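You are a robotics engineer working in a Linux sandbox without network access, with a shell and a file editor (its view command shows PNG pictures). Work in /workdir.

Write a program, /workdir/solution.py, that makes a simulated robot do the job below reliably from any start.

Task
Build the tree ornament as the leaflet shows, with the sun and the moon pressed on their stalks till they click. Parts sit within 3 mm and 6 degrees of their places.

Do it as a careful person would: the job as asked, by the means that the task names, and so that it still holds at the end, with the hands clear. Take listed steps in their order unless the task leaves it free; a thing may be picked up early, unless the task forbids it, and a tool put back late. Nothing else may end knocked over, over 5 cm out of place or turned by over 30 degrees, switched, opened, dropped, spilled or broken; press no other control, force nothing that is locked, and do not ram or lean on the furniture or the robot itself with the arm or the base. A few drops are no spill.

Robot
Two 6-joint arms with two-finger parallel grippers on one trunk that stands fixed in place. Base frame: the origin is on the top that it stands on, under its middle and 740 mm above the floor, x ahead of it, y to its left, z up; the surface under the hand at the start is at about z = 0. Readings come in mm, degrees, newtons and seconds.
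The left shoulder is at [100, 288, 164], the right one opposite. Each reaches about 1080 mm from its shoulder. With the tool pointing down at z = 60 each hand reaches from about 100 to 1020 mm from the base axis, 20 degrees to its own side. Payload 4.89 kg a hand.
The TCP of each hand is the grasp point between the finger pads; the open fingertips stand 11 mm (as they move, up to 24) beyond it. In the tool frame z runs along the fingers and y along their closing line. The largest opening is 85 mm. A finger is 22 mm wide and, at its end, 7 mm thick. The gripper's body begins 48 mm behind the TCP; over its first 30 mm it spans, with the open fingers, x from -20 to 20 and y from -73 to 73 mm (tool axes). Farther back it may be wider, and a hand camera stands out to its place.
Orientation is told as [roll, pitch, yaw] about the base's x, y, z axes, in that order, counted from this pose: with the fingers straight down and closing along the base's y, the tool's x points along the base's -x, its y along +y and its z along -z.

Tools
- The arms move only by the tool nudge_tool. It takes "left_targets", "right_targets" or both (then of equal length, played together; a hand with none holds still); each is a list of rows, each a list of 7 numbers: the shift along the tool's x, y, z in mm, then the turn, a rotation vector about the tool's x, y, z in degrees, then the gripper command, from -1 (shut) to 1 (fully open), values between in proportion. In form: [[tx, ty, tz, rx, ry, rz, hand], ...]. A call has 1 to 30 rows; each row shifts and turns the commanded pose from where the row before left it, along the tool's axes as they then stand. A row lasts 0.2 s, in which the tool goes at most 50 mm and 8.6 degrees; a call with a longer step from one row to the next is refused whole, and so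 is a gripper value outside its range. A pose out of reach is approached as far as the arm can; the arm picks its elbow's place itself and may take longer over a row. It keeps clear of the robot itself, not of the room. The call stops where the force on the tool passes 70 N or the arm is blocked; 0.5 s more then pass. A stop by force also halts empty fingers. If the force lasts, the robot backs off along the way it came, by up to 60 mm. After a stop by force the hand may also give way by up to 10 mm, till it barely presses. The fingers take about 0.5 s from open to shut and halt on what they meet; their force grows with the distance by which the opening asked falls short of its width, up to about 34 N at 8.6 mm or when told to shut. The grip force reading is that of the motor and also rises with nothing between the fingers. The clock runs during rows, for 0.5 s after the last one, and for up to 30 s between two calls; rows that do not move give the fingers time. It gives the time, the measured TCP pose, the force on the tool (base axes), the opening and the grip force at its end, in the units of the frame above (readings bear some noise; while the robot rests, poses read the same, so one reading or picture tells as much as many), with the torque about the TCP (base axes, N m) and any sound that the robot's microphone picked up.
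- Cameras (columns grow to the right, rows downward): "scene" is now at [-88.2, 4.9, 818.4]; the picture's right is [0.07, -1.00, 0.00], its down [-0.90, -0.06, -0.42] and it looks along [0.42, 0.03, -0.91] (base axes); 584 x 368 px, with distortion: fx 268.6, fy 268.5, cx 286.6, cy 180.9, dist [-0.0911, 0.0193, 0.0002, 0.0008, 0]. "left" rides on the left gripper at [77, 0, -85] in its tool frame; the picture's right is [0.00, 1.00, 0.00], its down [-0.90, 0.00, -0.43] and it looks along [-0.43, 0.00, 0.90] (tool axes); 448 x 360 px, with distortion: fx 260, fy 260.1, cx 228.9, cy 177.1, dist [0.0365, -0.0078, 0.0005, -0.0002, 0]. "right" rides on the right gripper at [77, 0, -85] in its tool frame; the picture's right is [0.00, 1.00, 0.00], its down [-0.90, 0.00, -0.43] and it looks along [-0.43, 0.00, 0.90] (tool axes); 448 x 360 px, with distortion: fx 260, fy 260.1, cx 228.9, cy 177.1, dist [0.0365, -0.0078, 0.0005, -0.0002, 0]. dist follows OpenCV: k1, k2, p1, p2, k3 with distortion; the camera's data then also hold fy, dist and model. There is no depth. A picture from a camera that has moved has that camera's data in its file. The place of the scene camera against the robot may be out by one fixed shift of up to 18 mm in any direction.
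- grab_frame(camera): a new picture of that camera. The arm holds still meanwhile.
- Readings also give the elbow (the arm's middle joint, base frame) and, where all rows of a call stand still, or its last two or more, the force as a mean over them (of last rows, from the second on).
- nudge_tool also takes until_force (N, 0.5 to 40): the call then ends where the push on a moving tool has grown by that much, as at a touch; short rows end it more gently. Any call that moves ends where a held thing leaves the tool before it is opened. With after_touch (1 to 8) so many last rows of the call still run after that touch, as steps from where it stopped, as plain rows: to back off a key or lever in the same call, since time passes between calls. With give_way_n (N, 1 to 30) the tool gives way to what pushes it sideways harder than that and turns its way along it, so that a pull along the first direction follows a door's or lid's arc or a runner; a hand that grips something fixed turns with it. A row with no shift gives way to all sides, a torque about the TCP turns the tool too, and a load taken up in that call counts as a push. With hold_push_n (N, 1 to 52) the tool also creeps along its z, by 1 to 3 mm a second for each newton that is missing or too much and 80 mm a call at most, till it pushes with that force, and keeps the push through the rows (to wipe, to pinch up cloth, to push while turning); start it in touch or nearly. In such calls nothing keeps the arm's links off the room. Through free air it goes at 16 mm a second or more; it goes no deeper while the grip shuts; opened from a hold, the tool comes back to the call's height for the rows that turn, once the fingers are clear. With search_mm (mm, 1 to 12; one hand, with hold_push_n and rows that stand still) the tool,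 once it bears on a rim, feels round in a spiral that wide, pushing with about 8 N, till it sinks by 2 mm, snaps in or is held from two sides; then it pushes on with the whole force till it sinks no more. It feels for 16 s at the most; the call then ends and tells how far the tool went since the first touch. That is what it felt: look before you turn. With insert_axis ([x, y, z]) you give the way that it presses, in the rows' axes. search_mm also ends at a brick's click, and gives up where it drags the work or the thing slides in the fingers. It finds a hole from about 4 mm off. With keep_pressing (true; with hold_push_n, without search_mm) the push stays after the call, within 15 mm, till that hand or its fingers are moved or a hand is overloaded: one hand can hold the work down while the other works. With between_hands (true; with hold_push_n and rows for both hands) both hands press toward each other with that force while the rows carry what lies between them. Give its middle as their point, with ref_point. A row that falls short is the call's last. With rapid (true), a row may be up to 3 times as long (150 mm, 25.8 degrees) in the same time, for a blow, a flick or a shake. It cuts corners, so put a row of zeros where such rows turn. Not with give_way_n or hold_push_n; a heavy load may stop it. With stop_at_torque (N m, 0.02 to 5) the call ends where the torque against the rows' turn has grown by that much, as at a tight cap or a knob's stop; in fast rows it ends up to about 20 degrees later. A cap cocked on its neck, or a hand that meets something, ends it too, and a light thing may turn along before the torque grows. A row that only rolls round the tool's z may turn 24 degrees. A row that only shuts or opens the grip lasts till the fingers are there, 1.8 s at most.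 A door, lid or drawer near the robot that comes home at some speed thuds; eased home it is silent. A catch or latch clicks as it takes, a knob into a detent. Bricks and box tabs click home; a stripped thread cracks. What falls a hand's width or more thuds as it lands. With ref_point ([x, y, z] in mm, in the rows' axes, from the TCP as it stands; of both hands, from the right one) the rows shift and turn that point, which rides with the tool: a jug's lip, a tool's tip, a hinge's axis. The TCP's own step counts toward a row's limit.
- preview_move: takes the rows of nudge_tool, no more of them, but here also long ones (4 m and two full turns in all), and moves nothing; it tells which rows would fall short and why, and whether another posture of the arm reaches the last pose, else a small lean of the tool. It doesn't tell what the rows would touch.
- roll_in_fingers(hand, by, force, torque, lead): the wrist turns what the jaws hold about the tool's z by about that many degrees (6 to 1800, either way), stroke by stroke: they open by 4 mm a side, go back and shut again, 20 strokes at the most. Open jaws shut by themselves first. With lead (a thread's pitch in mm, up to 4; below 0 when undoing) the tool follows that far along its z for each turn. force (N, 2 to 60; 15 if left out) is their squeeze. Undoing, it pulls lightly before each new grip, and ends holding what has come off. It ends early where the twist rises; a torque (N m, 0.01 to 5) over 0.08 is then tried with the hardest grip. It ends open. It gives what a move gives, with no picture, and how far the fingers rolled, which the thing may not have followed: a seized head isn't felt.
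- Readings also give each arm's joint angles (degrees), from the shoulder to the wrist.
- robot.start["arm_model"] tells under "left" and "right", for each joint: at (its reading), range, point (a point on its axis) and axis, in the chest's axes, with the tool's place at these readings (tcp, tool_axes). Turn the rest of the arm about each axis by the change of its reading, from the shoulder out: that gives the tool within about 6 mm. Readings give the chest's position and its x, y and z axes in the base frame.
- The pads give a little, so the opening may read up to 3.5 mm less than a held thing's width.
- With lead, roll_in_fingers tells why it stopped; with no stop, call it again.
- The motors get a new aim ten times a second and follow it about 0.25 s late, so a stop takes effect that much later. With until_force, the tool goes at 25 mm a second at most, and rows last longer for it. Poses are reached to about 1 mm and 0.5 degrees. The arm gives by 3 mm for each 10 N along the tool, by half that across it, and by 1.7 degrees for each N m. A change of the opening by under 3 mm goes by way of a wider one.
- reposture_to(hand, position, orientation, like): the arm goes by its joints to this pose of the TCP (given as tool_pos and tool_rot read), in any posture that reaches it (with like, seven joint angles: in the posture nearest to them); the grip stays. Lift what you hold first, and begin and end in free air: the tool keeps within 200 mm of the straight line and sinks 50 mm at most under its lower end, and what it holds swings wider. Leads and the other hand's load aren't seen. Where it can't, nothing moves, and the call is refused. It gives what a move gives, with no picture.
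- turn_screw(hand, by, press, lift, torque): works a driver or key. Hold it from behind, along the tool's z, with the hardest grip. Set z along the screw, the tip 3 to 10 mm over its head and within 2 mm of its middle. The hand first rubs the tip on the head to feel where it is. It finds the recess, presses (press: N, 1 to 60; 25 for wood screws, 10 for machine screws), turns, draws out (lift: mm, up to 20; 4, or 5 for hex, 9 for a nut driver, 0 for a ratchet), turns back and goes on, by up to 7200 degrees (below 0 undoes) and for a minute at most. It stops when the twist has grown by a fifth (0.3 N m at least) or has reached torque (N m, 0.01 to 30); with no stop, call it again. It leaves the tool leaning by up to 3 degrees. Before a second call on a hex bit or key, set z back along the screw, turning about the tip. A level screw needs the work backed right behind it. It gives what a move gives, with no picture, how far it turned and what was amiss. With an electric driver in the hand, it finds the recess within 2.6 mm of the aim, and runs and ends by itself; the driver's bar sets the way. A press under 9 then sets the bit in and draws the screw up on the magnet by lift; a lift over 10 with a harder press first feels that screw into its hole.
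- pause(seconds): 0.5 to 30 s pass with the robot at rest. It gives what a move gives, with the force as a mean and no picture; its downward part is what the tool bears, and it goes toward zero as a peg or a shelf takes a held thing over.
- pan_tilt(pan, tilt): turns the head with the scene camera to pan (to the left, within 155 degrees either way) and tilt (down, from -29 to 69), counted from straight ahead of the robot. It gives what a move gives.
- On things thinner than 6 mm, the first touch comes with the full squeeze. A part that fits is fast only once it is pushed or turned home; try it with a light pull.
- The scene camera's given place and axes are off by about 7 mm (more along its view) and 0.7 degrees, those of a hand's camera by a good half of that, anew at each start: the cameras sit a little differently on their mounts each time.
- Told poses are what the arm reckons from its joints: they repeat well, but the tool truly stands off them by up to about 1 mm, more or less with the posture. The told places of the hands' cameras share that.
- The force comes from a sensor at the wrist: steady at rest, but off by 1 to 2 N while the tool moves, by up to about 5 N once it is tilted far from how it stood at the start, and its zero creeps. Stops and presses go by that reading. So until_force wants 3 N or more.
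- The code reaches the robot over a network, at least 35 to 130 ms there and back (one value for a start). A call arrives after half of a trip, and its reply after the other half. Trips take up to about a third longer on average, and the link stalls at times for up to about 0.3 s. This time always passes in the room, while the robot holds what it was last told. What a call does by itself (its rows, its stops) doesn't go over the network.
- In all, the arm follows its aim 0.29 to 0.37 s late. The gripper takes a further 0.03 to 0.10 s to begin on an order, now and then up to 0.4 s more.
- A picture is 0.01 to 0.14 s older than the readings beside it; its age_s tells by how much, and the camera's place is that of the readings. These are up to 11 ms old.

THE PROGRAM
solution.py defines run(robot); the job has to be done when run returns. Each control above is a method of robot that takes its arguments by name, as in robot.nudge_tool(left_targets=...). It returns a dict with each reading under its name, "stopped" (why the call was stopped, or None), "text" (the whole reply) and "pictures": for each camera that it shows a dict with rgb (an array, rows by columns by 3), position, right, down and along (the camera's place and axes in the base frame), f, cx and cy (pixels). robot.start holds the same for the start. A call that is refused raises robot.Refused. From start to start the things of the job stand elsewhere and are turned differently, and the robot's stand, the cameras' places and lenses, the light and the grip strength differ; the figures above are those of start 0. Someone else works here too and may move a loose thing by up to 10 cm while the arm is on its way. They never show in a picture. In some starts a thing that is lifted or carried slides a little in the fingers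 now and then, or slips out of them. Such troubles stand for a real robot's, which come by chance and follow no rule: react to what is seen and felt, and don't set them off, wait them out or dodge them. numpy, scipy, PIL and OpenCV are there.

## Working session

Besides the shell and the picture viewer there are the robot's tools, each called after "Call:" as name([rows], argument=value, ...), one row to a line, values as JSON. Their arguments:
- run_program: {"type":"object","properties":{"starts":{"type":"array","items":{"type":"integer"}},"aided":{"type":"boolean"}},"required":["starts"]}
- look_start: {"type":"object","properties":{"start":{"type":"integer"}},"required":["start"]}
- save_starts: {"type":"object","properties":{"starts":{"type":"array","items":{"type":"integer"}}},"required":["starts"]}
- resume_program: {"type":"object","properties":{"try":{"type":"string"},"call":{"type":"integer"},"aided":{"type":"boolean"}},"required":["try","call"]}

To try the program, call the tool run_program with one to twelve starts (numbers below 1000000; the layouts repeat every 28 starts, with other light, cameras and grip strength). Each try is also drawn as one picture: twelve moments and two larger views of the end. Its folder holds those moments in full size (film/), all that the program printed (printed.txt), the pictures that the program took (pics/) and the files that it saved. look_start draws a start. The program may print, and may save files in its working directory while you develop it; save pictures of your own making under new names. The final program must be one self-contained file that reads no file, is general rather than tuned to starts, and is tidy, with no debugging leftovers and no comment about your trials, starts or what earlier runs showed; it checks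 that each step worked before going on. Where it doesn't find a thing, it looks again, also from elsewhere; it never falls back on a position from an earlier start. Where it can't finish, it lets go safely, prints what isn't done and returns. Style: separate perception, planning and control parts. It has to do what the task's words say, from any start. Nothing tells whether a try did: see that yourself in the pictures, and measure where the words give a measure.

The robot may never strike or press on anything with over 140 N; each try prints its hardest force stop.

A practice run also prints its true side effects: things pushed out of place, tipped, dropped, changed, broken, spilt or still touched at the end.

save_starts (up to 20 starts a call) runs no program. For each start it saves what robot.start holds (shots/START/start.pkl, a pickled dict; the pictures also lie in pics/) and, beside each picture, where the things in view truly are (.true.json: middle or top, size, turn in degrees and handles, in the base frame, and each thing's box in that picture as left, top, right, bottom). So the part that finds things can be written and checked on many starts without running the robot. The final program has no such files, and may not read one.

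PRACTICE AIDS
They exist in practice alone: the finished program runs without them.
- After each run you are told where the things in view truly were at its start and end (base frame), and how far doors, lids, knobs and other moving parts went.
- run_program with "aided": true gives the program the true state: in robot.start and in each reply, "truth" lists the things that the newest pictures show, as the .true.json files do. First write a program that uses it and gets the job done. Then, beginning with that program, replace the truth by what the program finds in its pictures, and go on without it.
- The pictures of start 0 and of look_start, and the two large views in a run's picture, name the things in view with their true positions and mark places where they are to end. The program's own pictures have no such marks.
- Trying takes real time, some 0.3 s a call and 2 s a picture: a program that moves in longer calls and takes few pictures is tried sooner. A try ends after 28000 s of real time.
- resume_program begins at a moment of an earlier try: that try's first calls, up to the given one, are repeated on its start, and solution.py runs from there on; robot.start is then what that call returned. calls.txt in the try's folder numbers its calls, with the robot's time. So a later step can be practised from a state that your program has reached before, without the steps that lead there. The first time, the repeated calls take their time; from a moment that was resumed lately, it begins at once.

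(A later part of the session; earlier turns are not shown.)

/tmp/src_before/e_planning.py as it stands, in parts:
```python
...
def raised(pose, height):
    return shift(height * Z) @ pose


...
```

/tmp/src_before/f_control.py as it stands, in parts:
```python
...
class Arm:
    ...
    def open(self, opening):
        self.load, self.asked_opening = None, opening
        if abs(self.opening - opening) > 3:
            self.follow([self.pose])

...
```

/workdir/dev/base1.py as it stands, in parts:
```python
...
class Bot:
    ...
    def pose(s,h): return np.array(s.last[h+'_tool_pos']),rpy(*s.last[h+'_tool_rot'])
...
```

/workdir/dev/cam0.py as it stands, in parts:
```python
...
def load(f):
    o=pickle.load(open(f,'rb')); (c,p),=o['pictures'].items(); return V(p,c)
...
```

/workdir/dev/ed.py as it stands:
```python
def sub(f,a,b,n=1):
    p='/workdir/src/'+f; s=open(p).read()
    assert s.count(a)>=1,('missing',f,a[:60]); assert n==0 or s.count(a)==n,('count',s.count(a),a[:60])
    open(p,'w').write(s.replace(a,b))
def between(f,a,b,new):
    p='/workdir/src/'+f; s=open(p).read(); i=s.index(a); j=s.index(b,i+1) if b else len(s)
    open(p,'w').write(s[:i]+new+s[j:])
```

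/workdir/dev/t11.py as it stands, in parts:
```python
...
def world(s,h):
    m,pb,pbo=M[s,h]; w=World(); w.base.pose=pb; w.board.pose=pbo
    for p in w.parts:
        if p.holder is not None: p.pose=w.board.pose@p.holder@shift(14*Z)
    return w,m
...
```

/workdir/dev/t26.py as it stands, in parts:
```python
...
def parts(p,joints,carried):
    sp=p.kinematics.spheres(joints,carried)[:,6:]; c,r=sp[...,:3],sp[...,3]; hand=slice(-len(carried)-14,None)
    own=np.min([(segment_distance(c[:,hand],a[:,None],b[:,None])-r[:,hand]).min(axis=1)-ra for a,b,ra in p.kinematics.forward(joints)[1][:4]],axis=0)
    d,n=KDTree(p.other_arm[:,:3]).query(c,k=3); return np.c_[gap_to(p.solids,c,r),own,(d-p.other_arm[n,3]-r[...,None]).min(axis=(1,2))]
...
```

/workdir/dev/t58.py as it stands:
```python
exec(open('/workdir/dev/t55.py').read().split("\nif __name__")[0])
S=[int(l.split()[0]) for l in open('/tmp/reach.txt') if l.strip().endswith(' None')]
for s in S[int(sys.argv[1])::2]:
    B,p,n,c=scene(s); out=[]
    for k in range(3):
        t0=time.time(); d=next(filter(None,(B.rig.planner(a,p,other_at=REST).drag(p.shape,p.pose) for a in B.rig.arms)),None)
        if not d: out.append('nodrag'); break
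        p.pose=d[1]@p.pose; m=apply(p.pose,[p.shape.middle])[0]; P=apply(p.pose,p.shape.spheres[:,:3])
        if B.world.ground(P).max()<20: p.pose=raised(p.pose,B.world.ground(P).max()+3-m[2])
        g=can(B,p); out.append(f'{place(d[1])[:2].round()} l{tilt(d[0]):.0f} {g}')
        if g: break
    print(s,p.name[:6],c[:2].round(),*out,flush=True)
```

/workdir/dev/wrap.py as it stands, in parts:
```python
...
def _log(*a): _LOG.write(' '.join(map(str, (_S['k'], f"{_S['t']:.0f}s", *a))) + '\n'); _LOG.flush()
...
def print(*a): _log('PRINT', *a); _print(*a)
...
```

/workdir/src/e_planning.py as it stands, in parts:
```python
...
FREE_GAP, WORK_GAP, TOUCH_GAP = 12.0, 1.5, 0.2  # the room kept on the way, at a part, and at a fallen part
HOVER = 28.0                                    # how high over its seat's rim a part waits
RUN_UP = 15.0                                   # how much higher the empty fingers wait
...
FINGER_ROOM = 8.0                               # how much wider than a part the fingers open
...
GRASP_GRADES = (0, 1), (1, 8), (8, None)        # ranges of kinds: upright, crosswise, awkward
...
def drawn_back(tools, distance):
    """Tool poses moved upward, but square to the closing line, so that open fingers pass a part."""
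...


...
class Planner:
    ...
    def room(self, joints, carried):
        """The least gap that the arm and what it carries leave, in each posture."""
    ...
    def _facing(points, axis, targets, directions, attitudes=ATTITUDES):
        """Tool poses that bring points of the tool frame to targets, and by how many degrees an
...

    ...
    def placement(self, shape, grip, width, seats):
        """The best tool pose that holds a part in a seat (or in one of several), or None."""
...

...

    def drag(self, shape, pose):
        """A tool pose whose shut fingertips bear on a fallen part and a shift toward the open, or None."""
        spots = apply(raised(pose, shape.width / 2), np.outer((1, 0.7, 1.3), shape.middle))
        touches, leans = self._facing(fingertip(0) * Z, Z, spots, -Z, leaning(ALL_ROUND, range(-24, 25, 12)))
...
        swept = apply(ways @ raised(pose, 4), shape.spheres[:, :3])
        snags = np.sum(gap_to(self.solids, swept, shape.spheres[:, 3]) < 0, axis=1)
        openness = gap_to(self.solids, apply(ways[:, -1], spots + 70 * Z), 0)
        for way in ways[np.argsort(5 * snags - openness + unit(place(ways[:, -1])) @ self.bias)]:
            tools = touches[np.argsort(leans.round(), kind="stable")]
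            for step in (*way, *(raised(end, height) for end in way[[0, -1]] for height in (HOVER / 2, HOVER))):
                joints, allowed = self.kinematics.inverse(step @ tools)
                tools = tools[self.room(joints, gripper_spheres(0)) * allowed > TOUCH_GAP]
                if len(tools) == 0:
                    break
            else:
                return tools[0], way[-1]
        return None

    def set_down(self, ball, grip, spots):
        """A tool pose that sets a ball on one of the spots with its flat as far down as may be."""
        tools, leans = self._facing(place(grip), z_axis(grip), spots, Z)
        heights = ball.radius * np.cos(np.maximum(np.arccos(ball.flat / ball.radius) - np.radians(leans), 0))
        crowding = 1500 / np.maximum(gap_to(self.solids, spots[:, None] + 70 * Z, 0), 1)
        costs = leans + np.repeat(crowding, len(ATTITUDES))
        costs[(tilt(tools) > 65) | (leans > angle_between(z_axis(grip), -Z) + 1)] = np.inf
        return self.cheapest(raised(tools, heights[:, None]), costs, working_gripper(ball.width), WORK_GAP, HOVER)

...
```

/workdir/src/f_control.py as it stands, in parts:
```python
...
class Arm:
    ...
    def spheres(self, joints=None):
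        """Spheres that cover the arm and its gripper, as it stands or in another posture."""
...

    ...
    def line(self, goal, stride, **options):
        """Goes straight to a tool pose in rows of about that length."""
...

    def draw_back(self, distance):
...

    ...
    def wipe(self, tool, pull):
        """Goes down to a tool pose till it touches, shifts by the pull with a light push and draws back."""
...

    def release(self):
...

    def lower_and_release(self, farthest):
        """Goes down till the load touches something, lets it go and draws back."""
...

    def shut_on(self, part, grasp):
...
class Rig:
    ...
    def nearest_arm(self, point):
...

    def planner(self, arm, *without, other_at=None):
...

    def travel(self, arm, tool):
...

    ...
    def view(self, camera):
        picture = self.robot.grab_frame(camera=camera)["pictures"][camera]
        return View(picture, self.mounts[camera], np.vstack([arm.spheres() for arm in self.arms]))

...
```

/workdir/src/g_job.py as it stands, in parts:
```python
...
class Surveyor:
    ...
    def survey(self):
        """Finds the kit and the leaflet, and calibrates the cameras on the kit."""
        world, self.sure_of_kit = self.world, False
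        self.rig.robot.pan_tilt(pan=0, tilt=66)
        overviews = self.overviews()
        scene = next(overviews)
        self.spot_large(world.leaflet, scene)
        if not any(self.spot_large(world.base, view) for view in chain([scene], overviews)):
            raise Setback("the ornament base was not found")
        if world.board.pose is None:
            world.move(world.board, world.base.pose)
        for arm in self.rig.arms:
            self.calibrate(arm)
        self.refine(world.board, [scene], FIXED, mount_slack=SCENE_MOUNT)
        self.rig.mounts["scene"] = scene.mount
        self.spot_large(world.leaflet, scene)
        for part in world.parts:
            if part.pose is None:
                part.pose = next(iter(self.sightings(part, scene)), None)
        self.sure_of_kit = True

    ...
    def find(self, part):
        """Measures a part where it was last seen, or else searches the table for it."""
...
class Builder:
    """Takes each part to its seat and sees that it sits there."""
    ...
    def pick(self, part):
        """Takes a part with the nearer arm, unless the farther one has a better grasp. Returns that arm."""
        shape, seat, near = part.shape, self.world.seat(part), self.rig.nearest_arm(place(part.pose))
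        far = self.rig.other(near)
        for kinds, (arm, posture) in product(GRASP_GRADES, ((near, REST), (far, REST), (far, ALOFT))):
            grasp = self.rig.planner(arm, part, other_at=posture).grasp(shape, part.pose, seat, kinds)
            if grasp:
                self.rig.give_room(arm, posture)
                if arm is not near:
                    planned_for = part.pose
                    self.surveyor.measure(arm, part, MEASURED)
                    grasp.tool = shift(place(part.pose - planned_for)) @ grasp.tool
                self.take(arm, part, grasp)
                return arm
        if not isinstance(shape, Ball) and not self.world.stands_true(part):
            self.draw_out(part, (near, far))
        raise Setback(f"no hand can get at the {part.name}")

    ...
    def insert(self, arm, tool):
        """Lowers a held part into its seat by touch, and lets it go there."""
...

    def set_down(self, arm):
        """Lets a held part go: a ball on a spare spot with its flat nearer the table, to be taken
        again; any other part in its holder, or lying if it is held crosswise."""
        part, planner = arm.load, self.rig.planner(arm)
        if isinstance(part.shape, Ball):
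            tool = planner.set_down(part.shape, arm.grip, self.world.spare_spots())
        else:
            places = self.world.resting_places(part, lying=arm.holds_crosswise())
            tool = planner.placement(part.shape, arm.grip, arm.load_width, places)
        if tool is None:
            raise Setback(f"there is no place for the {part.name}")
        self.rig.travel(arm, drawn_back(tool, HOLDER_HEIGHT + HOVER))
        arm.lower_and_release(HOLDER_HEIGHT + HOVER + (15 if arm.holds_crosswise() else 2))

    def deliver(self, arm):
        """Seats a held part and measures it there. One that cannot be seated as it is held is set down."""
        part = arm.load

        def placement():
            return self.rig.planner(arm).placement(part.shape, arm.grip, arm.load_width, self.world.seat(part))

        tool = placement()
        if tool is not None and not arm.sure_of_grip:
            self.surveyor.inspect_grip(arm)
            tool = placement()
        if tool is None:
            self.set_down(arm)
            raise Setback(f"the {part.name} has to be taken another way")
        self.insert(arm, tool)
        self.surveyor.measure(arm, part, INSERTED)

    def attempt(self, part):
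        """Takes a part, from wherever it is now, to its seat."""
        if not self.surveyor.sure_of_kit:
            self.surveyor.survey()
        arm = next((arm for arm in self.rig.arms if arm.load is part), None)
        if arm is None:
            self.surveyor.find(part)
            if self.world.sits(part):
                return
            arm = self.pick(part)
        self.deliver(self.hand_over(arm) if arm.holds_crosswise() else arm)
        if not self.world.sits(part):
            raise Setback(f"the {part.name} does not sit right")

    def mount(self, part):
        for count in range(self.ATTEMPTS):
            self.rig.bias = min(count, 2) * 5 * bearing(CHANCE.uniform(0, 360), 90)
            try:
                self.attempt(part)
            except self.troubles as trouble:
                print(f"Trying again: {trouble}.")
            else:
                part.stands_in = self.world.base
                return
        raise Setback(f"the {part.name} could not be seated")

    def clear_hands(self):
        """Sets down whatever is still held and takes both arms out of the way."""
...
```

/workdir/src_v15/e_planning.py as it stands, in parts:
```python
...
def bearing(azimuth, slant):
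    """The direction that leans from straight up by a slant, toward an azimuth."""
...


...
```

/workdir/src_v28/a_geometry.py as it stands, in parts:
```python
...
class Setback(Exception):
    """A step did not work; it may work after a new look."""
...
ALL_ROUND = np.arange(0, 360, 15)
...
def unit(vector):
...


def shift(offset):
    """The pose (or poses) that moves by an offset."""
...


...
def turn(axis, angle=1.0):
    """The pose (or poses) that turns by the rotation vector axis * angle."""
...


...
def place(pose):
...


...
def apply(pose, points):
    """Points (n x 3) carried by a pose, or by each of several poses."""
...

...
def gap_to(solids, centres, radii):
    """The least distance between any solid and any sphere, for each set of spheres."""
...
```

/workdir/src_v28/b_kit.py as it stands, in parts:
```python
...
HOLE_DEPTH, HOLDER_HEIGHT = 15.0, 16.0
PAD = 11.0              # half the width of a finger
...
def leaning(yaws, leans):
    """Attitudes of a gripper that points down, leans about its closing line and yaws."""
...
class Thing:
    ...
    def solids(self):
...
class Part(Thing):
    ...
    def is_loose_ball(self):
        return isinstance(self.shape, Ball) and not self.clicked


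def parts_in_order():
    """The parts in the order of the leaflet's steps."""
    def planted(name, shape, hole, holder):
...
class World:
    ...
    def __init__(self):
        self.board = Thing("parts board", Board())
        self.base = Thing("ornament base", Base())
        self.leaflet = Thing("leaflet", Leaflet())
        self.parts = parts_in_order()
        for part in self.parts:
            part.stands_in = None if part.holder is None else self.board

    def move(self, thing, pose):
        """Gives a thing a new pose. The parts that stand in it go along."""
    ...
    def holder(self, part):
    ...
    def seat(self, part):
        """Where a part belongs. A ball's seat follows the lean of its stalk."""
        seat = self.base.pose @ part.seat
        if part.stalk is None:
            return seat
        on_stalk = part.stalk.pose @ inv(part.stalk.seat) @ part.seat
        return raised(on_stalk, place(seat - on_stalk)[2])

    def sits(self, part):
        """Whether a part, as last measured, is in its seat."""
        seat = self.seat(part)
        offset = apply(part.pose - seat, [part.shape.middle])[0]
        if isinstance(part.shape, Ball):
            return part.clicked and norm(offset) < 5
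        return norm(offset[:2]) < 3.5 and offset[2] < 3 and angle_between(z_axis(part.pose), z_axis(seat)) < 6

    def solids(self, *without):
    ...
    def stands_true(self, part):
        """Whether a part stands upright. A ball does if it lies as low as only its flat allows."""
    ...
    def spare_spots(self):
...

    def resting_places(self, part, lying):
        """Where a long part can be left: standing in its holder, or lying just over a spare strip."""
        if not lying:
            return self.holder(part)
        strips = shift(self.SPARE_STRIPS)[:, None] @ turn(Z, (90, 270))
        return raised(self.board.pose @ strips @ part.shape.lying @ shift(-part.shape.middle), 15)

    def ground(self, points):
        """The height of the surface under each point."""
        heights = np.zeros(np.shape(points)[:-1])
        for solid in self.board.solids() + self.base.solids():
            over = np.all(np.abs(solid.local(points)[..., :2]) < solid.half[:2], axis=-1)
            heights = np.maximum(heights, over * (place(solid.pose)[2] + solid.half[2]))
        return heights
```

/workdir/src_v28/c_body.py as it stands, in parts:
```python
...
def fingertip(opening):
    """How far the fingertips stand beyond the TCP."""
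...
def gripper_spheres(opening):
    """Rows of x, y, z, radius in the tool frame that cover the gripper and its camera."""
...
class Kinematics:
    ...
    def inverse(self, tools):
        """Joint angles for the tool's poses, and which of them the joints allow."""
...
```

```bash
cd /workdir && export OMP_NUM_THREADS=1 OPENBLAS_NUM_THREADS=1 && python - <<'E'
import sys; sys.path.insert(0,'/workdir/dev')
from ed import *
between('e_planning.py','    def drag(self','    def set_down(self','''    def _ways_out(self, shape, pose):
        """Level ways for a fallen part, each a row of shifts; the freest, to the most open place, first."""
        ways = shift(np.linspace(0, PULL * bearing(ALL_ROUND, 90), 9, axis=1))
        swept = apply(ways @ raised(pose, 4), shape.spheres[:, :3])
        snags = np.sum(gap_to(self.solids, swept, shape.spheres[:, 3]) < 0, axis=1)
        openness = gap_to(self.solids, swept[:, -1, :, None] + 70 * Z, 0).mean(axis=1)
        return ways[np.argsort(3 * snags - openness + unit(place(ways[:, -1])) @ self.bias / 2)]

    def drag(self, shape, pose):
        """A tool pose whose shut fingertips bear on a fallen part and a shift toward the open, or None."""
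        offsets = 0.6 * np.vstack([0 * Z, shape.spheres[::3, :3] - shape.middle])
        touches, leans = self._facing(fingertip(0) * Z, Z, apply(pose, shape.middle + offsets), -Z,
                                      leaning(ALL_ROUND, range(-36, 37, 12)))
        touches = raised(touches, shape.width / 2 + PAD * np.sin(np.radians(leans))[:, None])
        touches = touches[np.argsort(leans + norm(offsets, axis=1).repeat(len(touches) // len(offsets)))]
        touches = self._passing(touches, shift(np.outer((0, HOVER / 2, HOVER), Z)), gripper_spheres(0))
        for way in self._ways_out(shape, pose):
            for tool in self._passing(touches, [*way, raised(way[-1], HOVER)], gripper_spheres(0)):
                return tool, way[-1]
        return None

    def _passing(self, tools, shifts, carried):
        """The tool poses that have room after each of the shifts."""
        for step in shifts:
            joints, allowed = self.kinematics.inverse(step @ tools)
            tools = tools[self.room(joints, carried) * allowed > WORK_GAP]
        return tools

''')
E
grep -n -A2 "def set_down" src/e_planning.py | head; awk 'length>120' src/*.py
sed -i "s/l{tilt(d\[0\]):.0f} {g}/l{tilt(d[0]):.0f} {g} {time.time()-t0:.0f}s/" dev/t58.py
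python dev/t58.py 0 > /tmp/a.txt 2>&1 & python dev/t58.py 1 > /tmp/b.txt 2>&1; wait; cat /tmp/a.txt /tmp/b.txt | cut -c1-150
```

```text
183:    def set_down(self, ball, grip, spots):
184-        """A tool pose that sets a ball on one of the spots with its flat as far down as may be."""
185-        tools, leans = self._facing(place(grip), z_axis(grip), spots, Z)
4 right  [  24. -110.] [ 42. -42.] l0 (1, 8) 4s
46 right  [ 44. -90.] [ 42. -42.] l0 (1, 8) 4s
76 left r [ 17. 108.] [42. 42.] l0 (1, 8) 3s
110 right  [   8. -128.] [ 42. -42.] l0 None 10s [58. 16.] l0 (1, 8) 6s
132 short  [ 16. -12.] [-60.   0.] l12 (1, 8) 2s
5 left r [-22.  51.] [-58.  16.] l12 (8, None) 4s
15 left r [11. 28.] [ 42. -42.] l36 None 8s [60.  0.] l0 (8, None) 3s
21 left r [32. 44.] [58. 16.] l36 (1, 8) 1s
45 teal r [-51. -69.] [-52. -30.] l0 (1, 8) 2s
105 teal r [ -6. -61.] nodrag
115 left r [-32. -15.] [-52. -30.] l12 (1, 8) 2s
141 left r [26. 19.] [58. 16.] l24 (1, 8) 2s
6 teal r [ -2. -29.] nodrag
56 left r [ -3. -55.] [-52. -30.] l24 (1, 8) 2s
80 left r [-15.  80.] [42. 42.] l36 None 8s [42. 42.] l0 (1, 8) 4s
128 teal r [-35. -54.] [-58. -16.] l0 (1, 8) 2s
148 teal r [ 27. -75.] [ 42. -42.] l12 (1, 8) 2s
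7 teal r [ -43. -226.] [-52. -30.] l24 (1, 8) 2s
17 right  [  3. -33.] nodrag
37 left r [ -6. -90.] [-52. -30.] l12 (1, 8) 2s
77 left r [ 9. 65.] [30. 52.] l36 (8, None) 5s
107 teal r [19.  5.] [60.  0.] l36 (1, 8) 1s
135 teal r [-33.  36.] [-60.   0.] l12 (1, 8) 2s
159 left r [ 33. -51.] [58. 16.] l24 (1, 8) 2s
```

```bash
cd /workdir && export OMP_NUM_THREADS=1 OPENBLAS_NUM_THREADS=1 && python - <<'E'
import sys; sys.path.insert(0,'/workdir/dev')
from ed import *
sub('e_planning.py','''        ways = shift(np.linspace(0, PULL * bearing(ALL_ROUND, 90), 9, axis=1))
''','''        ways = shift(np.linspace(0, np.vstack([pull * bearing(ALL_ROUND, 90) for pull in PULLS]), 9, axis=1))
''')
sub('e_planning.py','PULL = 60.0                                     # how far a hemmed-in part is drawn at a time','PULLS = 60.0, 25.0                              # how far a hemmed-in part may be drawn at a time')
sub('e_planning.py','* allowed > WORK_GAP]','* allowed > TOUCH_GAP]')
sub('e_planning.py','''        snags = np.sum(gap_to(self.solids, swept, shape.spheres[:, 3]) < 0, axis=1)
''','''        snags = np.sum(gap_to(self.solids, swept, shape.spheres[:, 3]) < 0, axis=1)
''')
E
python dev/t58.py 0 > /tmp/a.txt 2>&1 & python dev/t58.py 1 > /tmp/b.txt 2>&1; wait; cat /tmp/a.txt /tmp/b.txt | grep -E "nodrag| None [0-9]|Error" | cut -c1-150
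cat > dev/x_lay.py <<'E'

# ---- experiment: drop resin halves over the base to practise the recovery ----
def _run(robot):
    b=Builder(robot); w=b.world; Builder.ATTEMPTS=8
    rng=np.random.default_rng(9+int(abs(robot.start['pictures']['scene']['f']*1e4+robot.start['pictures']['scene']['cx']*1e3)))
    for part in w.parts:
        if part in w.parts[7:]:
            try:
                b.surveyor.find(part); arm=b.pick(part); tool=None
                for _ in range(60):
                    at=w.base.pose@shift((rng.uniform(-50,45),rng.uniform(-120,70),44+rng.uniform(0,50)))@turn(Z,rng.uniform(0,360))@turn(Y,rng.uniform(8,20))
                    if gap_to(w.solids(part),apply(at,part.shape.spheres[:,:3]),4)>3: tool=b.rig.planner(arm).placement(part.shape,arm.grip,6,at)
                    if tool is not None and min(gap_to(w.solids(part),apply(raised(at,h),part.shape.spheres[:,:3]),4) for h in range(0,110,10))>3: break
                b.rig.travel(arm,raised(tool,100)); arm.line(tool,8,until_force=6); arm.release(); part.last_place=place(arm.pose); part.pose=None; arm.draw_back(70); _log('DROP',part.name)
            except Setback as e: _log('NODROP',e)
        try: b.mount(part)
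        except Setback as e:
            print('FAILED',e); b.clear_hands()
            if part in w.parts[:7]: break
    b.clear_hands()
E
dev/build.sh dev/x_lay.py; tail -12 dev/wrap.py | cut -c1-160
```

```text
110 right  [   8. -128.] [ 42. -42.] l0 None 10s [58. 16.] l0 (1, 8) 7s
15 left r [11. 28.] [ 18. -18.] l36 None 8s [ 52. -30.] l36 (8, None) 4s
80 left r [-15.  80.] [42. 42.] l36 None 8s [42. 42.] l0 (1, 8) 4s
7 teal r [ -43. -226.] [-6. 24.] l0 None 6s [ -0. -25.] l12 None 6s [ 0. 25.] l12 None 6s
1825 lines
Surveyor.refine = _rf
_spot = spot
def spot(view, shape, solids, *a, **k):
    r = _spot(view, shape, solids, *a, **k); _REC.append(('spot', _S['k'], view.n, _nm(shape), view.mount, _sol(solids))); _log('SPOT', _nm(shape), view.n, *[pl
_sock = find_socket
def find_socket(*a):
    r = _sock(*a); _log('SOCKET', None if r is None else f'{angle_between(r, -Z):.0f}'); return r
_run = run
def run(robot):
    try: _run(_Robot(robot))
    except Exception: _log(_tb.format_exc()); raise
    finally: _log('CPU', round(_t.process_time())); _p.dump(_REC, open('rec.dat', 'wb'))
```

Call:
run_program(starts=[121,128,130,136,139,146], aided=true)

```text
start 121: the program ran to its end; ended at 1141 s after 530 calls; force stops 0; side effects: none; picture: runs/034_start121/film.png
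truly, at the start (base frame, mm): tall wooden tree half middle [335.0, 230.0, 66.0], turned -90.0 degrees; green resin tree half middle [335.0, -190.0, 72.0], turned -90.0 degrees; short wooden tree half middle [145.0, 230.0, 53.0], turned -90.0 degrees; teal resin tree half middle [145.0, -190.0, 54.0], turned -90.0 degrees; tall wooden tree half middle [240.0, 230.0, 66.0], turned -90.0 degrees; green resin tree half middle [240.0, -190.0, 72.0], turned -90.0 degrees; long walnut stalk middle [195.0, -275.0, 86.0], turned -90.0 degrees; short walnut stalk middle [195.0, 315.0, 66.0], turned -90.0 degrees; orange sun ball middle [99.0, 144.0, 31.0], turned -8.0 degrees; white moon ball middle [376.0, -259.0, 27.0], turned 20.0 degrees; ornament leaflet middle [524.0, 12.0, 133.0], turned -89.0 degrees; red t-shirt middle [518.0, 427.0, 31.0], its own corners (two of the hem, then the upper outer ends) [[595.0, 434.0, 1.0], [523.0, 424.0, 1.0], [467.0, 528.0, 1.0], [572.0, 352.0, 1.0]], the middle of its top edge [433.0, 451.0, 5.0], 20% lying open; blue ornament base middle [237.0, 20.0, 28.0], turned -90.0 degrees; ornament parts board middle [235.0, 20.0, 15.0], turned -90.0 degrees
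truly, at the end (base frame, mm): tall wooden tree half middle [217.0, 115.0, 77.0], turned -90.0 degrees; green resin tree half middle [217.0, -75.0, 98.0], turned 0.0 degrees; short wooden tree half middle [208.0, 20.0, 64.0], turned -90.0 degrees; teal resin tree half middle [208.0, 21.0, 80.0], turned 0.0 degrees; tall wooden tree half middle [217.0, -75.0, 77.0], turned -90.0 degrees; green resin tree half middle [217.0, 115.0, 98.0], turned -180.0 degrees; long walnut stalk middle [277.0, 68.0, 97.0], turned -30.0 degrees; short walnut stalk middle [278.0, -31.0, 77.0], turned -152.0 degrees; orange sun ball middle [277.0, 68.0, 178.0], turned 7.0 degrees; white moon ball middle [280.0, -35.0, 133.0], turned 63.0 degrees; red t-shirt middle [518.0, 427.0, 31.0], its own corners (two of the hem, then the upper outer ends) [[595.0, 434.0, 1.0], [523.0, 424.0, 1.0], [467.0, 528.0, 1.0], [572.0, 352.0, 1.0]], the middle of its top edge [433.0, 451.0, 5.0], 20% lying open
Trying again: no hand can get at the left resin half.
Trying again: no hand can get at the left resin half.
Trying again: the left resin half has to be taken another way.
Trying again: the fingers did not shut on the right resin half.

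start 128: the program ran to its end; ended at 1027 s after 468 calls; force stops 0; side effects: none; picture: runs/034_start128/film.png
truly, at the start (base frame, mm): tall wooden tree half middle [335.0, 180.0, 66.0], turned -90.0 degrees; green resin tree half middle [335.0, -240.0, 72.0], turned -90.0 degrees; short wooden tree half middle [145.0, 180.0, 53.0], turned -90.0 degrees; teal resin tree half middle [145.0, -240.0, 54.0], turned -90.0 degrees; tall wooden tree half middle [240.0, 180.0, 66.0], turned -90.0 degrees; green resin tree half middle [240.0, -240.0, 72.0], turned -90.0 degrees; long walnut stalk middle [195.0, -325.0, 86.0], turned -90.0 degrees; short walnut stalk middle [195.0, 265.0, 66.0], turned -90.0 degrees; orange sun ball middle [101.0, -12.0, 31.0], turned 139.0 degrees; white moon ball middle [91.0, 164.0, 27.0], turned -148.0 degrees; ornament leaflet middle [521.0, -6.0, 133.0], turned -88.0 degrees; red t-shirt middle [518.0, 377.0, 31.0], its own corners (two of the hem, then the upper outer ends) [[595.0, 384.0, 1.0], [523.0, 374.0, 1.0], [467.0, 478.0, 1.0], [572.0, 302.0, 1.0]], the middle of its top edge [433.0, 401.0, 5.0], 20% lying open; blue ornament base middle [237.0, -30.0, 28.0], turned -90.0 degrees; ornament parts board middle [235.0, -30.0, 15.0], turned -90.0 degrees
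truly, at the end (base frame, mm): tall wooden tree half middle [218.0, 65.0, 77.0], turned -90.0 degrees; green resin tree half middle [217.0, -126.0, 98.0], turned 0.0 degrees; short wooden tree half middle [210.0, -30.0, 64.0], turned -90.0 degrees; teal resin tree half middle [210.0, -30.0, 80.0], turned 0.0 degrees; tall wooden tree half middle [217.0, -125.0, 77.0], turned -90.0 degrees; green resin tree half middle [218.0, 65.0, 98.0], turned 0.0 degrees; long walnut stalk middle [277.0, 18.0, 97.0], turned -30.0 degrees; short walnut stalk middle [277.0, -78.0, 77.0], turned -120.0 degrees; orange sun ball middle [277.0, 18.0, 178.0], turned 124.0 degrees; white moon ball middle [277.0, -78.0, 133.0], turned -148.0 degrees; red t-shirt middle [518.0, 377.0, 31.0], its own corners (two of the hem, then the upper outer ends) [[595.0, 384.0, 1.0], [523.0, 374.0, 1.0], [467.0, 478.0, 1.0], [572.0, 302.0, 1.0]], the middle of its top edge [433.0, 401.0, 5.0], 20% lying open
Trying again: the left hand cannot take over the right resin half.

start 130: the program ran to its end; ended at 1225 s after 563 calls; force stops 0; side effects: none; picture: runs/034_start130/film.png
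truly, at the start (base frame, mm): tall wooden tree half middle [385.0, 230.0, 66.0], turned -90.0 degrees; green resin tree half middle [385.0, -190.0, 72.0], turned -90.0 degrees; short wooden tree half middle [195.0, 230.0, 53.0], turned -90.0 degrees; teal resin tree half middle [195.0, -190.0, 54.0], turned -90.0 degrees; tall wooden tree half middle [290.0, 230.0, 66.0], turned -90.0 degrees; green resin tree half middle [290.0, -190.0, 72.0], turned -90.0 degrees; long walnut stalk middle [245.0, -275.0, 86.0], turned -90.0 degrees; short walnut stalk middle [245.0, 315.0, 66.0], turned -90.0 degrees; orange sun ball middle [402.0, 59.0, 31.0], turned -60.0 degrees; white moon ball middle [101.0, 189.0, 13.0], turned -38.0 degrees; ornament leaflet middle [563.0, 54.0, 133.0], turned -85.0 degrees; red t-shirt middle [568.0, 427.0, 31.0], its own corners (two of the hem, then the upper outer ends) [[645.0, 434.0, 1.0], [573.0, 424.0, 1.0], [517.0, 528.0, 1.0], [622.0, 352.0, 1.0]], the middle of its top edge [483.0, 451.0, 5.0], 20% lying open; blue ornament base middle [287.0, 20.0, 28.0], turned -90.0 degrees; ornament parts board middle [285.0, 20.0, 15.0], turned -90.0 degrees
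truly, at the end (base frame, mm): tall wooden tree half middle [256.0, 78.0, 77.0], turned -87.0 degrees; green resin tree half middle [267.0, -111.0, 98.0], turned 3.0 degrees; short wooden tree half middle [254.0, -17.0, 64.0], turned -87.0 degrees; teal resin tree half middle [254.0, -17.0, 80.0], turned -177.0 degrees; tall wooden tree half middle [266.0, -111.0, 77.0], turned -87.0 degrees; green resin tree half middle [256.0, 78.0, 98.0], turned 3.0 degrees; long walnut stalk middle [324.0, 37.0, 97.0], turned -53.0 degrees; short walnut stalk middle [323.0, -62.0, 77.0], turned -143.0 degrees; orange sun ball middle [331.0, 40.0, 177.0], turned -53.0 degrees; white moon ball middle [323.0, -62.0, 133.0], turned -31.0 degrees; red t-shirt middle [568.0, 427.0, 31.0], its own corners (two of the hem, then the upper outer ends) [[645.0, 434.0, 1.0], [573.0, 424.0, 1.0], [517.0, 528.0, 1.0], [622.0, 352.0, 1.0]], the middle of its top edge [483.0, 451.0, 5.0], 20% lying open; ornament leaflet middle [563.0, 54.0, 133.0], turned -85.0 degrees
Trying again: no hand can get at the teal resin half.
Trying again: no hand can get at the teal resin half.
Trying again: the ornament base is not where it was expected.

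start 136: the program ran to its end; ended at 1344 s after 578 calls; force stops 0; side effects: none; picture: runs/034_start136/film.png
truly, at the start (base frame, mm): tall wooden tree half middle [435.0, 180.0, 66.0], turned -90.0 degrees; green resin tree half middle [435.0, -240.0, 72.0], turned -90.0 degrees; short wooden tree half middle [245.0, 180.0, 53.0], turned -90.0 degrees; teal resin tree half middle [245.0, -240.0, 54.0], turned -90.0 degrees; tall wooden tree half middle [340.0, 180.0, 66.0], turned -90.0 degrees; green resin tree half middle [340.0, -240.0, 72.0], turned -90.0 degrees; long walnut stalk middle [295.0, -325.0, 86.0], turned -90.0 degrees; short walnut stalk middle [295.0, 265.0, 66.0], turned -90.0 degrees; orange sun ball middle [152.0, -223.0, 17.0], turned 23.0 degrees; white moon ball middle [246.0, -350.0, 27.0], turned -87.0 degrees; ornament leaflet middle [619.0, -20.0, 133.0], turned -94.0 degrees; red t-shirt middle [618.0, 377.0, 31.0], its own corners (two of the hem, then the upper outer ends) [[695.0, 384.0, 1.0], [623.0, 374.0, 1.0], [567.0, 478.0, 1.0], [672.0, 302.0, 1.0]], the middle of its top edge [533.0, 401.0, 5.0], 20% lying open; blue ornament base middle [337.0, -30.0, 28.0], turned -90.0 degrees; ornament parts board middle [335.0, -30.0, 15.0], turned -90.0 degrees
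truly, at the end (base frame, mm): tall wooden tree half middle [318.0, 65.0, 77.0], turned -90.0 degrees; green resin tree half middle [317.0, -125.0, 98.0], turned -180.0 degrees; short wooden tree half middle [308.0, -29.0, 64.0], turned -90.0 degrees; teal resin tree half middle [327.0, -40.0, 77.0], turned -91.0 degrees; tall wooden tree half middle [317.0, -125.0, 77.0], turned -90.0 degrees; green resin tree half middle [318.0, 65.0, 98.0], turned 180.0 degrees; long walnut stalk middle [382.0, 20.0, 97.0], turned -34.0 degrees; short walnut stalk middle [380.0, -78.0, 77.0], turned -120.0 degrees; orange sun ball middle [389.0, 23.0, 177.0], turned 38.0 degrees; white moon ball middle [384.0, -79.0, 133.0], turned -43.0 degrees; red t-shirt middle [618.0, 377.0, 31.0], its own corners (two of the hem, then the upper outer ends) [[695.0, 384.0, 1.0], [623.0, 374.0, 1.0], [567.0, 478.0, 1.0], [672.0, 302.0, 1.0]], the middle of its top edge [533.0, 401.0, 5.0], 20% lying open
Trying again: no hand can get at the teal resin half.
Trying again: no hand can get at the teal resin half.
Trying again: no hand can get at the teal resin half.
Trying again: there is no place for the teal resin half.
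Trying again: there is no place for the teal resin half.
Trying again: there is no place for the teal resin half.
Trying again: there is no place for the teal resin half.
Trying again: there is no place for the teal resin half.
FAILED the teal resin half could not be seated
Trying again: the left resin half has to be taken another way.
Trying again: no hand can get at the right resin half.
Trying again: no hand can get at the right resin half.

start 139: the program ran to its end; ended at 1231 s after 561 calls; force stops 0; side effects: none; picture: runs/034_start139/film.png
truly, at the start (base frame, mm): tall wooden tree half middle [385.0, 180.0, 66.0], turned -90.0 degrees; green resin tree half middle [385.0, -240.0, 72.0], turned -90.0 degrees; short wooden tree half middle [195.0, 180.0, 53.0], turned -90.0 degrees; teal resin tree half middle [195.0, -240.0, 54.0], turned -90.0 degrees; tall wooden tree half middle [290.0, 180.0, 66.0], turned -90.0 degrees; green resin tree half middle [290.0, -240.0, 72.0], turned -90.0 degrees; long walnut stalk middle [245.0, -325.0, 86.0], turned -90.0 degrees; short walnut stalk middle [245.0, 265.0, 66.0], turned -90.0 degrees; orange sun ball middle [199.0, 251.0, 31.0], turned 84.0 degrees; white moon ball middle [111.0, 221.0, 13.0], turned -106.0 degrees; ornament leaflet middle [568.0, -59.0, 133.0], turned -91.0 degrees; red t-shirt middle [568.0, 377.0, 31.0], its own corners (two of the hem, then the upper outer ends) [[645.0, 384.0, 1.0], [573.0, 374.0, 1.0], [517.0, 478.0, 1.0], [622.0, 302.0, 1.0]], the middle of its top edge [483.0, 401.0, 5.0], 20% lying open; blue ornament base middle [287.0, -30.0, 28.0], turned -90.0 degrees; ornament parts board middle [285.0, -30.0, 15.0], turned -90.0 degrees
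truly, at the end (base frame, mm): tall wooden tree half middle [268.0, 65.0, 77.0], turned -90.0 degrees; green resin tree half middle [268.0, -125.0, 98.0], turned 180.0 degrees; short wooden tree half middle [259.0, -30.0, 64.0], turned -90.0 degrees; teal resin tree half middle [260.0, -30.0, 80.0], turned 0.0 degrees; tall wooden tree half middle [268.0, -125.0, 77.0], turned -90.0 degrees; green resin tree half middle [268.0, 65.0, 98.0], turned 0.0 degrees; long walnut stalk middle [327.0, 18.0, 97.0], turned -31.0 degrees; short walnut stalk middle [327.0, -78.0, 77.0], turned -114.0 degrees; orange sun ball middle [327.0, 18.0, 178.0], turned 53.0 degrees; white moon ball middle [327.0, -78.0, 133.0], turned 179.0 degrees; red t-shirt middle [568.0, 377.0, 31.0], its own corners (two of the hem, then the upper outer ends) [[645.0, 384.0, 1.0], [573.0, 374.0, 1.0], [517.0, 478.0, 1.0], [622.0, 302.0, 1.0]], the middle of its top edge [483.0, 401.0, 5.0], 20% lying open; ornament leaflet middle [568.0, -59.0, 133.0], turned -91.0 degrees
Trying again: the fingers did not shut on the moon.
Trying again: the teal resin half has to be taken another way.

start 146: the program ran to its end; ended at 1163 s after 529 calls; force stops 0; side effects: none; picture: runs/034_start146/film.png
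truly, at the start (base frame, mm): tall wooden tree half middle [385.0, 180.0, 66.0], turned -90.0 degrees; green resin tree half middle [385.0, -240.0, 72.0], turned -90.0 degrees; short wooden tree half middle [195.0, 180.0, 53.0], turned -90.0 degrees; teal resin tree half middle [195.0, -240.0, 54.0], turned -90.0 degrees; tall wooden tree half middle [290.0, 180.0, 66.0], turned -90.0 degrees; green resin tree half middle [290.0, -240.0, 72.0], turned -90.0 degrees; long walnut stalk middle [245.0, -325.0, 86.0], turned -90.0 degrees; short walnut stalk middle [245.0, 265.0, 66.0], turned -90.0 degrees; orange sun ball middle [83.0, 77.0, 17.0], turned 95.0 degrees; white moon ball middle [404.0, 87.0, 27.0], turned 18.0 degrees; ornament leaflet middle [554.0, -65.0, 133.0], turned -87.0 degrees; red t-shirt middle [568.0, 377.0, 31.0], its own corners (two of the hem, then the upper outer ends) [[645.0, 384.0, 1.0], [573.0, 374.0, 1.0], [517.0, 478.0, 1.0], [622.0, 302.0, 1.0]], the middle of its top edge [483.0, 401.0, 5.0], 20% lying open; blue ornament base middle [287.0, -30.0, 28.0], turned -90.0 degrees; ornament parts board middle [285.0, -30.0, 15.0], turned -90.0 degrees
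truly, at the end (base frame, mm): tall wooden tree half middle [268.0, 65.0, 77.0], turned -90.0 degrees; green resin tree half middle [267.0, -126.0, 98.0], turned -180.0 degrees; short wooden tree half middle [259.0, -30.0, 64.0], turned -90.0 degrees; teal resin tree half middle [259.0, -31.0, 80.0], turned -180.0 degrees; tall wooden tree half middle [267.0, -125.0, 77.0], turned -90.0 degrees; green resin tree half middle [268.0, 65.0, 98.0], turned -180.0 degrees; long walnut stalk middle [327.0, 18.0, 97.0], turned -30.0 degrees; short walnut stalk middle [327.0, -78.0, 77.0], turned -114.0 degrees; orange sun ball middle [327.0, 18.0, 178.0], turned 121.0 degrees; white moon ball middle [327.0, -78.0, 133.0], turned -11.0 degrees; red t-shirt middle [568.0, 377.0, 31.0], its own corners (two of the hem, then the upper outer ends) [[645.0, 384.0, 1.0], [573.0, 374.0, 1.0], [517.0, 478.0, 1.0], [622.0, 302.0, 1.0]], the middle of its top edge [483.0, 401.0, 5.0], 20% lying open; ornament leaflet middle [554.0, -65.0, 133.0], turned -87.0 degrees
Trying again: the sun is no longer where it was.
```

```bash
cd /workdir && export OMP_NUM_THREADS=1 && cat > dev/t59.py <<'E'
import pickle,sys,numpy as np
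for d in sys.argv[1:]:
    R=pickle.load(open(f'/workdir/runs/{d}/rec.dat','rb')); last={}; L=open(f'/workdir/runs/{d}/log.txt').read().split('\n'); k0=int([l for l in L if ' DROP' in l][0].split()[0])-12; print(d); ev=[]
    for r in R:
        if r[0]!='fit': continue
        for t in r[8]:
            n=t['name'].split()[1]
            if n in('sun','moon','ornament'):
                c=np.array(t['centre'])
                if n in last and np.abs(c-last[n][1]).max()>1.5 and r[1]>k0: ev.append((r[1],f'  {n} moved {c-last[n][1]} in calls {last[n][0]}..{r[1]}'))
                last[n]=r[1],c
    ev+=[(int(l.split()[0]),l.replace('draw_out.wipe.line','wipe')[:135]) for l in L if 'wipe.line' in l or ' DROP' in l]
    print(*[e[1] for e in sorted(ev)],sep='\n')
E
python dev/t59.py 034_start121 034_start130 034_start136
```

```text
034_start121
231 422s DROP teal resin half
308 600s DROP left resin half
329 668s l wipe [192.4  40.5 123.1] F [-0.2  0.9 -0.5] op 0.0 19.5  stopped in row 12 TOUCH
330 672s l wipe [134.9  56.2  99.3] F [ 1.   0.4 -0.2] op 0.0 19.8  
331 674s l wipe [135.1  55.5 141.5] F [-0.2 -0.1 -0.7] op 0.0 19.1  
358 745s l wipe [223.1  48.5 119.5] F [ 0.8 -0.2  0.6] op 0.0 19.5  
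359 749s l wipe [164.1  65.1 105.2] F [ 1.5 -0.3 -0.6] op 0.0 19.6  
360 751s l wipe [165.8  64.2 153. ] F [ 0.3 -0.1 -0.5] op 0.0 19.0  
445 936s DROP right resin half
  moon moved [ 3. -7.  0.] in calls 436..457
034_start130
233 435s DROP teal resin half
302 625s l wipe [272.2 -10.1 119.2] F [-0.5  0.2  1.6] op 0.0 32.3  
303 629s l wipe [213.2 -11.1 120.7] F [-1.3  0.1 -1.3] op 0.0 32.6  
304 630s l wipe [211.2 -11.  152.2] F [-1.6  0.  -1.2] op 0.0 32.8  
  moon moved [-9. -1.  0.] in calls 300..311
  sun moved [-12.   1.  -1.] in calls 300..311
  moon moved [ 11. -30.   0.] in calls 336..349
  ornament moved [ -4. -37.   0.] in calls 336..349
  sun moved [  5. -45.   1.] in calls 336..349
  sun moved [ 8. 16. -1.] in calls 368..383
425 892s DROP left resin half
  moon moved [-4. -6.  0.] in calls 416..438
  moon moved [-2.  3.  0.] in calls 444..458
502 1076s DROP right resin half
034_start136
229 427s DROP teal resin half
249 484s r wipe [330.7 -40.6 118.4] F [0.5 0.1 0.5] op 0.0 21.7  stopped in row 9 TOUCH
250 486s r wipe [336.8 -16.5 112.1] F [-0.2 -0.2  0. ] op 0.0 25.4  
251 487s r wipe [337.3 -16.3 131.2] F [-0.6 -0.1 -0.3] op 0.0 25.6  
  moon moved [ 7. -1.  0.] in calls 247..257
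259 512s r wipe [329.9 -44.  113.6] F [0.8 0.1 0.2] op 0.0 22.6  stopped in row 13 TOUCH
260 516s r wipe [385.5 -25.3  98.5] F [-0.4  0.   5. ] op 0.0 22.0  
261 517s r wipe [386.  -28.  130.6] F [-0.1 -0.1 -0.5] op 0.0 22.3  
  sun moved [11.  3. -1.] in calls 257..267
284 580s r wipe [328.3 -38.6 120.4] F [ 0.7 -0.3  0.4] op 0.0 21.9  stopped in row 9 TOUCH
285 582s r wipe [334.3 -14.8 113.8] F [-0.9 -0.2  0.3] op 0.0 25.6  
286 583s r wipe [335.4 -15.1 133.6] F [-0.3 -0.1 -0.3] op 0.0 26.0  
318 661s DROP left resin half
459 1007s DROP right resin half
479 1076s r wipe [ 285.2 -133.9   69.9] F [-0.2  0.6  1. ] op 0.0 21.8  stopped in row 17 TOUCH
480 1080s r wipe [ 225.9 -134.5   60.2] F [0.3 0.3 0. ] op 0.0 25.8  
481 1082s r wipe [ 224.3 -134.    98. ] F [-0.1  0.4 -0.8] op 0.0 26.5  
507 1160s r wipe [ 281.6 -133.7   69.9] F [0.1 0.7 0.9] op 0.0 23.5  stopped in row 17 TOUCH
508 1164s r wipe [ 222.4 -133.9   59.1] F [-0.1  0.6  0.1] op 0.0 23.8  
509 1166s r wipe [ 221.8 -134.2   97.9] F [-0.2  0.4 -0.4] op 0.0 24.0  
```

```bash
cd /workdir && awk '$1>=336 && $1<=346' runs/034_start130/log.txt | grep -v FIT | cut -c1-210; echo; awk '$1>=292 && $1<=302' runs/034_start136/log.txt | grep -v -E "FIT|PRINT" | cut -c1-210
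```

```text
336 704s SEEN teal resin half [263.  -35.8  60.3] tilt 103.8 ERR [0.  0.2 0.3] ttilt 104
337 709s r pick.take.travel [308.1 -88.  151.6] F [-1. -4. -1.] op 14.0 0.1  
338 712s r pick.take.line [297.6 -49.   92.9] F [-0.8 -4.3 -0.6] op 14.0 0.0  
339 714s r pick.take.line [297.1 -42.6  82.2] F [-1.  -4.4 -0.6] op 14.0 0.1  
340 715s r pick.take.line [295.1 -40.7  79. ] F [-0.8 -4.3 -0.9] op 14.0 0.0  
341 716s r pick.take.shut_on [295.  -40.7  79. ] F [-0.9 -4.1 -0.3] op 5.9 38.7  
342 719s r take.draw_back.line [304.6 -77.7 136.7] F [-0.6 -3.2 -7.5] op 5.9 38.9 teal resin half [271.4 -71.  114.6] tilt 104.0 ERR [-1.6  2.  -3.4] ttilt 104 
343 726s r attempt.hand_over.travel [299.  -13.4 333.1] F [-3.  -8.1 -4.9] op 5.9 39.1 teal resin half [290.9   1.  370. ] tilt 0.3 ERR [-2.1  3.   2. ] ttilt 0 
344 730s l look_round.look.travel [297.  22. 458.] F [-0.3  0.2  0.6] op 85.1 0.0  
345 731s l look_round.look_round.look [297.1  22.2 457.9] F [-0.3  0.3  0.5] op 85.1 0.2  

292 600s r look_round.look_round.look [431.3 -40.2 249.1] F [-0.7  1.   0. ] op 85.3 0.1  
293 600s SEEN teal resin half [326.3 -38.8  78.1] tilt 37.1 ERR [0.3 0.2 1.1] ttilt 28
294 605s r pick.take.travel [327.9 -34.7 166.4] F [-0.6  0.2  0.6] op 43.9 0.1  
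295 608s r pick.take.line [327.8 -36.5 121.7] F [-1.   0.6  0.7] op 43.9 0.2  
296 609s r pick.take.line [328.  -37.2 109. ] F [-1.   0.6  0.4] op 43.9 0.1  
297 611s r pick.take.line [328.1 -37.2 105.7] F [-0.8  0.4  0.4] op 43.9 0.0  
298 612s r pick.take.shut_on [328.2 -37.2 105.9] F [-1.3 -0.4  2.8] op 36.7 31.8  
299 614s r take.draw_back.line [328.2 -35.4 148.7] F [-0.7  0.7 -0.3] op 36.7 31.7 teal resin half [326.7 -36.7 118.1] tilt 37.0 ERR [ 0.7  0.3 -0.9] ttilt 28 
300 618s r clear_hands.lower_and_release.line [328.2 -37.5 106.1] F [-0.7  0.4  1. ] op 36.7 31.5 teal resin half [326.7 -38.8  75.5] tilt 37.1 ERR [ 0.7  0.2 -1.5] ttilt 28 stopped in row 17 TOUCH
301 620s r clear_hands.lower_and_release.release [328.2 -37.5 106.1] F [-0.8  0.1  0.7] op 44.5 0.0  
302 622s r lower_and_release.draw_back.line [328.1 -35.5 150.9] F [-0.6  0.  -0.2] op 44.5 0.0  
```

```bash
cd /workdir && export OMP_NUM_THREADS=1 OPENBLAS_NUM_THREADS=1 && python - <<'E'
import sys; sys.path.insert(0,'/workdir/dev')
from ed import *
between('b_kit.py','    def resting_places(','    def ground(','''    def resting_places(self, part):
        """Where a long part can be left: in its holder, or else flat or aslant just over a spare strip."""
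        yield self.holder(part)
        strips = self.board.pose @ shift(self.SPARE_STRIPS)[:, None] @ turn(Z, (90, 270))
        for slant in (0, 45):
            yield strips @ shift((-part.shape.middle[2], 0, 15)) @ turn(Y, -slant) @ part.shape.lying

''')
sub('b_kit.py','''        seat = self.seat(part)
        offset = apply(part.pose - seat, [part.shape.middle])[0]
        if isinstance(part.shape, Ball):
            return part.clicked and norm(offset) < 5
''','''        seat = self.base.pose @ part.seat
        offset = apply(part.pose - seat, [part.shape.middle])[0]
        if isinstance(part.shape, Ball):
            return part.clicked and norm(offset) < 4.5
''')
sub('b_kit.py','''        return isinstance(self.shape, Ball) and not self.clicked
''','''        return isinstance(self.shape, Ball) and not self.clicked

    def lies_flat(self):
        return not isinstance(self.shape, Ball) and np.ptp(apply(self.pose, self.shape.patch)[:, 2]) < 45
''')
sub('g_job.py','if not isinstance(shape, Ball) and not self.world.stands_true(part):','if part.lies_flat():')
between('g_job.py','    def set_down(self, arm):','    def deliver(','''    def set_down(self, arm):
        """Lets a held part go where it can be taken again; a ball, with its flat nearer the table."""
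        part, planner = arm.load, self.rig.planner(arm)
        if isinstance(part.shape, Ball):
            tool, margin = planner.set_down(part.shape, arm.grip, self.world.spare_spots()), 2
        else:
            tools = (planner.placement(part.shape, arm.grip, arm.load_width, places)
                     for places in self.world.resting_places(part))
            tool, margin = next((tool for tool in tools if tool is not None), None), 15
        if tool is None:
            raise Setback(f"there is no place for the {part.name}")
        self.rig.travel(arm, drawn_back(tool, HOLDER_HEIGHT + HOVER))
        arm.lower_and_release(HOLDER_HEIGHT + HOVER + margin)

    def straighten(self, ball):
        """Stands a stalk that leans in its hole upright, by the ball on it."""
        arm, upright = self.rig.nearest_arm(place(ball.pose)), self.world.base.pose @ ball.seat
        ball.pose = shift(place(ball.pose))
        grasp = self.rig.planner(arm, ball, ball.stalk).grasp(ball.shape, ball.pose, upright, GRASP_GRADES[0])
        if grasp:
            arm.asked_opening = grasp.width + FINGER_ROOM
            self.rig.travel(arm, drawn_back(grasp.tool, grasp.rise))
            if not arm.line(grasp.tool, 4, until_force=8):
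                arm.shut_on(ball, grasp)
                arm.line(shift(place(upright - ball.pose) * (1, 1, 0)) @ arm.pose, 2)
                arm.release()
            arm.draw_back(grasp.rise)

''')
sub('g_job.py','''                return
            arm = self.pick(part)
''','''                return
            if part.clicked:
                self.straighten(part)
                raise Setback(f"the {part.stalk.name} was leaning")
            arm = self.pick(part)
''')
sub('g_job.py','''                return
        raise Setback(f"the {part.name} could not be seated")''','''                return
        part.stands_in = None
        raise Setback(f"the {part.name} could not be seated")''')
sub('g_job.py','''    try:
        for part in world.parts:
            builder.mount(part)
''','''    balls = [part for part in world.parts if part.stalk]
    try:
        for part in world.parts + balls:        # the balls are checked again, since a knock can tilt their stalks
            builder.mount(part)
''')
E
awk 'length>120' src/*.py
cat > dev/x_lay.py <<'E'

# ---- experiment: topple resin halves on the base and knock the stalks, to practise the recovery ----
def _run(robot):
    b=Builder(robot); w=b.world; Builder.ATTEMPTS=8
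    rng=np.random.default_rng(9+int(abs(robot.start['pictures']['scene']['f']*1e4+robot.start['pictures']['scene']['cx']*1e3)))
    def mount(part):
        try: b.mount(part)
        except Setback as e: print('FAILED',e); b.clear_hands()
    for part in w.parts:
        if part in w.parts[7:9]:
            try:
                b.surveyor.find(part); arm=b.pick(part); S=w.solids(part); P=part.shape.spheres[:,:3]
                for _ in range(3000):
                    foot=w.base.pose@shift((rng.uniform(-58,55),rng.uniform(-135,100),45))@turn(Z,rng.uniform(0,360)); at=foot@turn(Y,30); tool=None
                    m=apply(inv(w.base.pose)@foot@turn(Y,90),[part.shape.middle])[0]
                    if abs(m[0])>52 or abs(m[1])>125 or gap_to(S,apply(foot@turn(Y,range(30,91,6)),P),3).min()<1: continue
                    if min(gap_to(S,apply(raised(at,h),P),4) for h in range(5,110,10))>3: tool=b.rig.planner(arm).placement(part.shape,arm.grip,6,at)
                    if tool is not None: break
                if tool is None: raise Setback('none')
                b.rig.travel(arm,raised(tool,100)); arm.line(tool,8,until_force=6); arm.load_width=22; arm.release(); part.last_place=place(arm.pose); part.pose=None; arm.draw_back(70); _log('DROP',part.name)
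            except Setback as e: _log('NODROP',e)
        mount(part)
    for ball in w.parts[2:4]:
        seat=ball.seat; b.surveyor.find(ball); ball.seat=shift(bearing(rng.uniform(0,360),90)*(7 if ball.name=='moon' else 12))@seat; b.straighten(ball); ball.seat=seat; ball.pose=w.base.pose@seat; _log('DROP knock')
    for ball in w.parts[2:4]: mount(ball)
    b.clear_hands()
E
dev/build.sh dev/x_lay.py; dev/mocks.sh 0 - 2 10; dev/mocks.sh 0 7 3 4
```

```text
1853 lines
2 sim 504 cpu 31 pics 76 ss:l3>60 ss:l17I>17 
10 sim 504 cpu 34 pics 76 mm:r65>24 mm:r26I>45 
3 sim 1150 cpu 220 pics 186 mm:r9>9 tr:r0 DROP[-20. -48.  40.]  no hand can get at the teal resin half. FAIL
4 sim 1219 cpu 220 pics 187 tr:r0 DROP[ 7. -2. 40.] rw:l36w77>0  no hand can get at the teal resin half. FAIL
```

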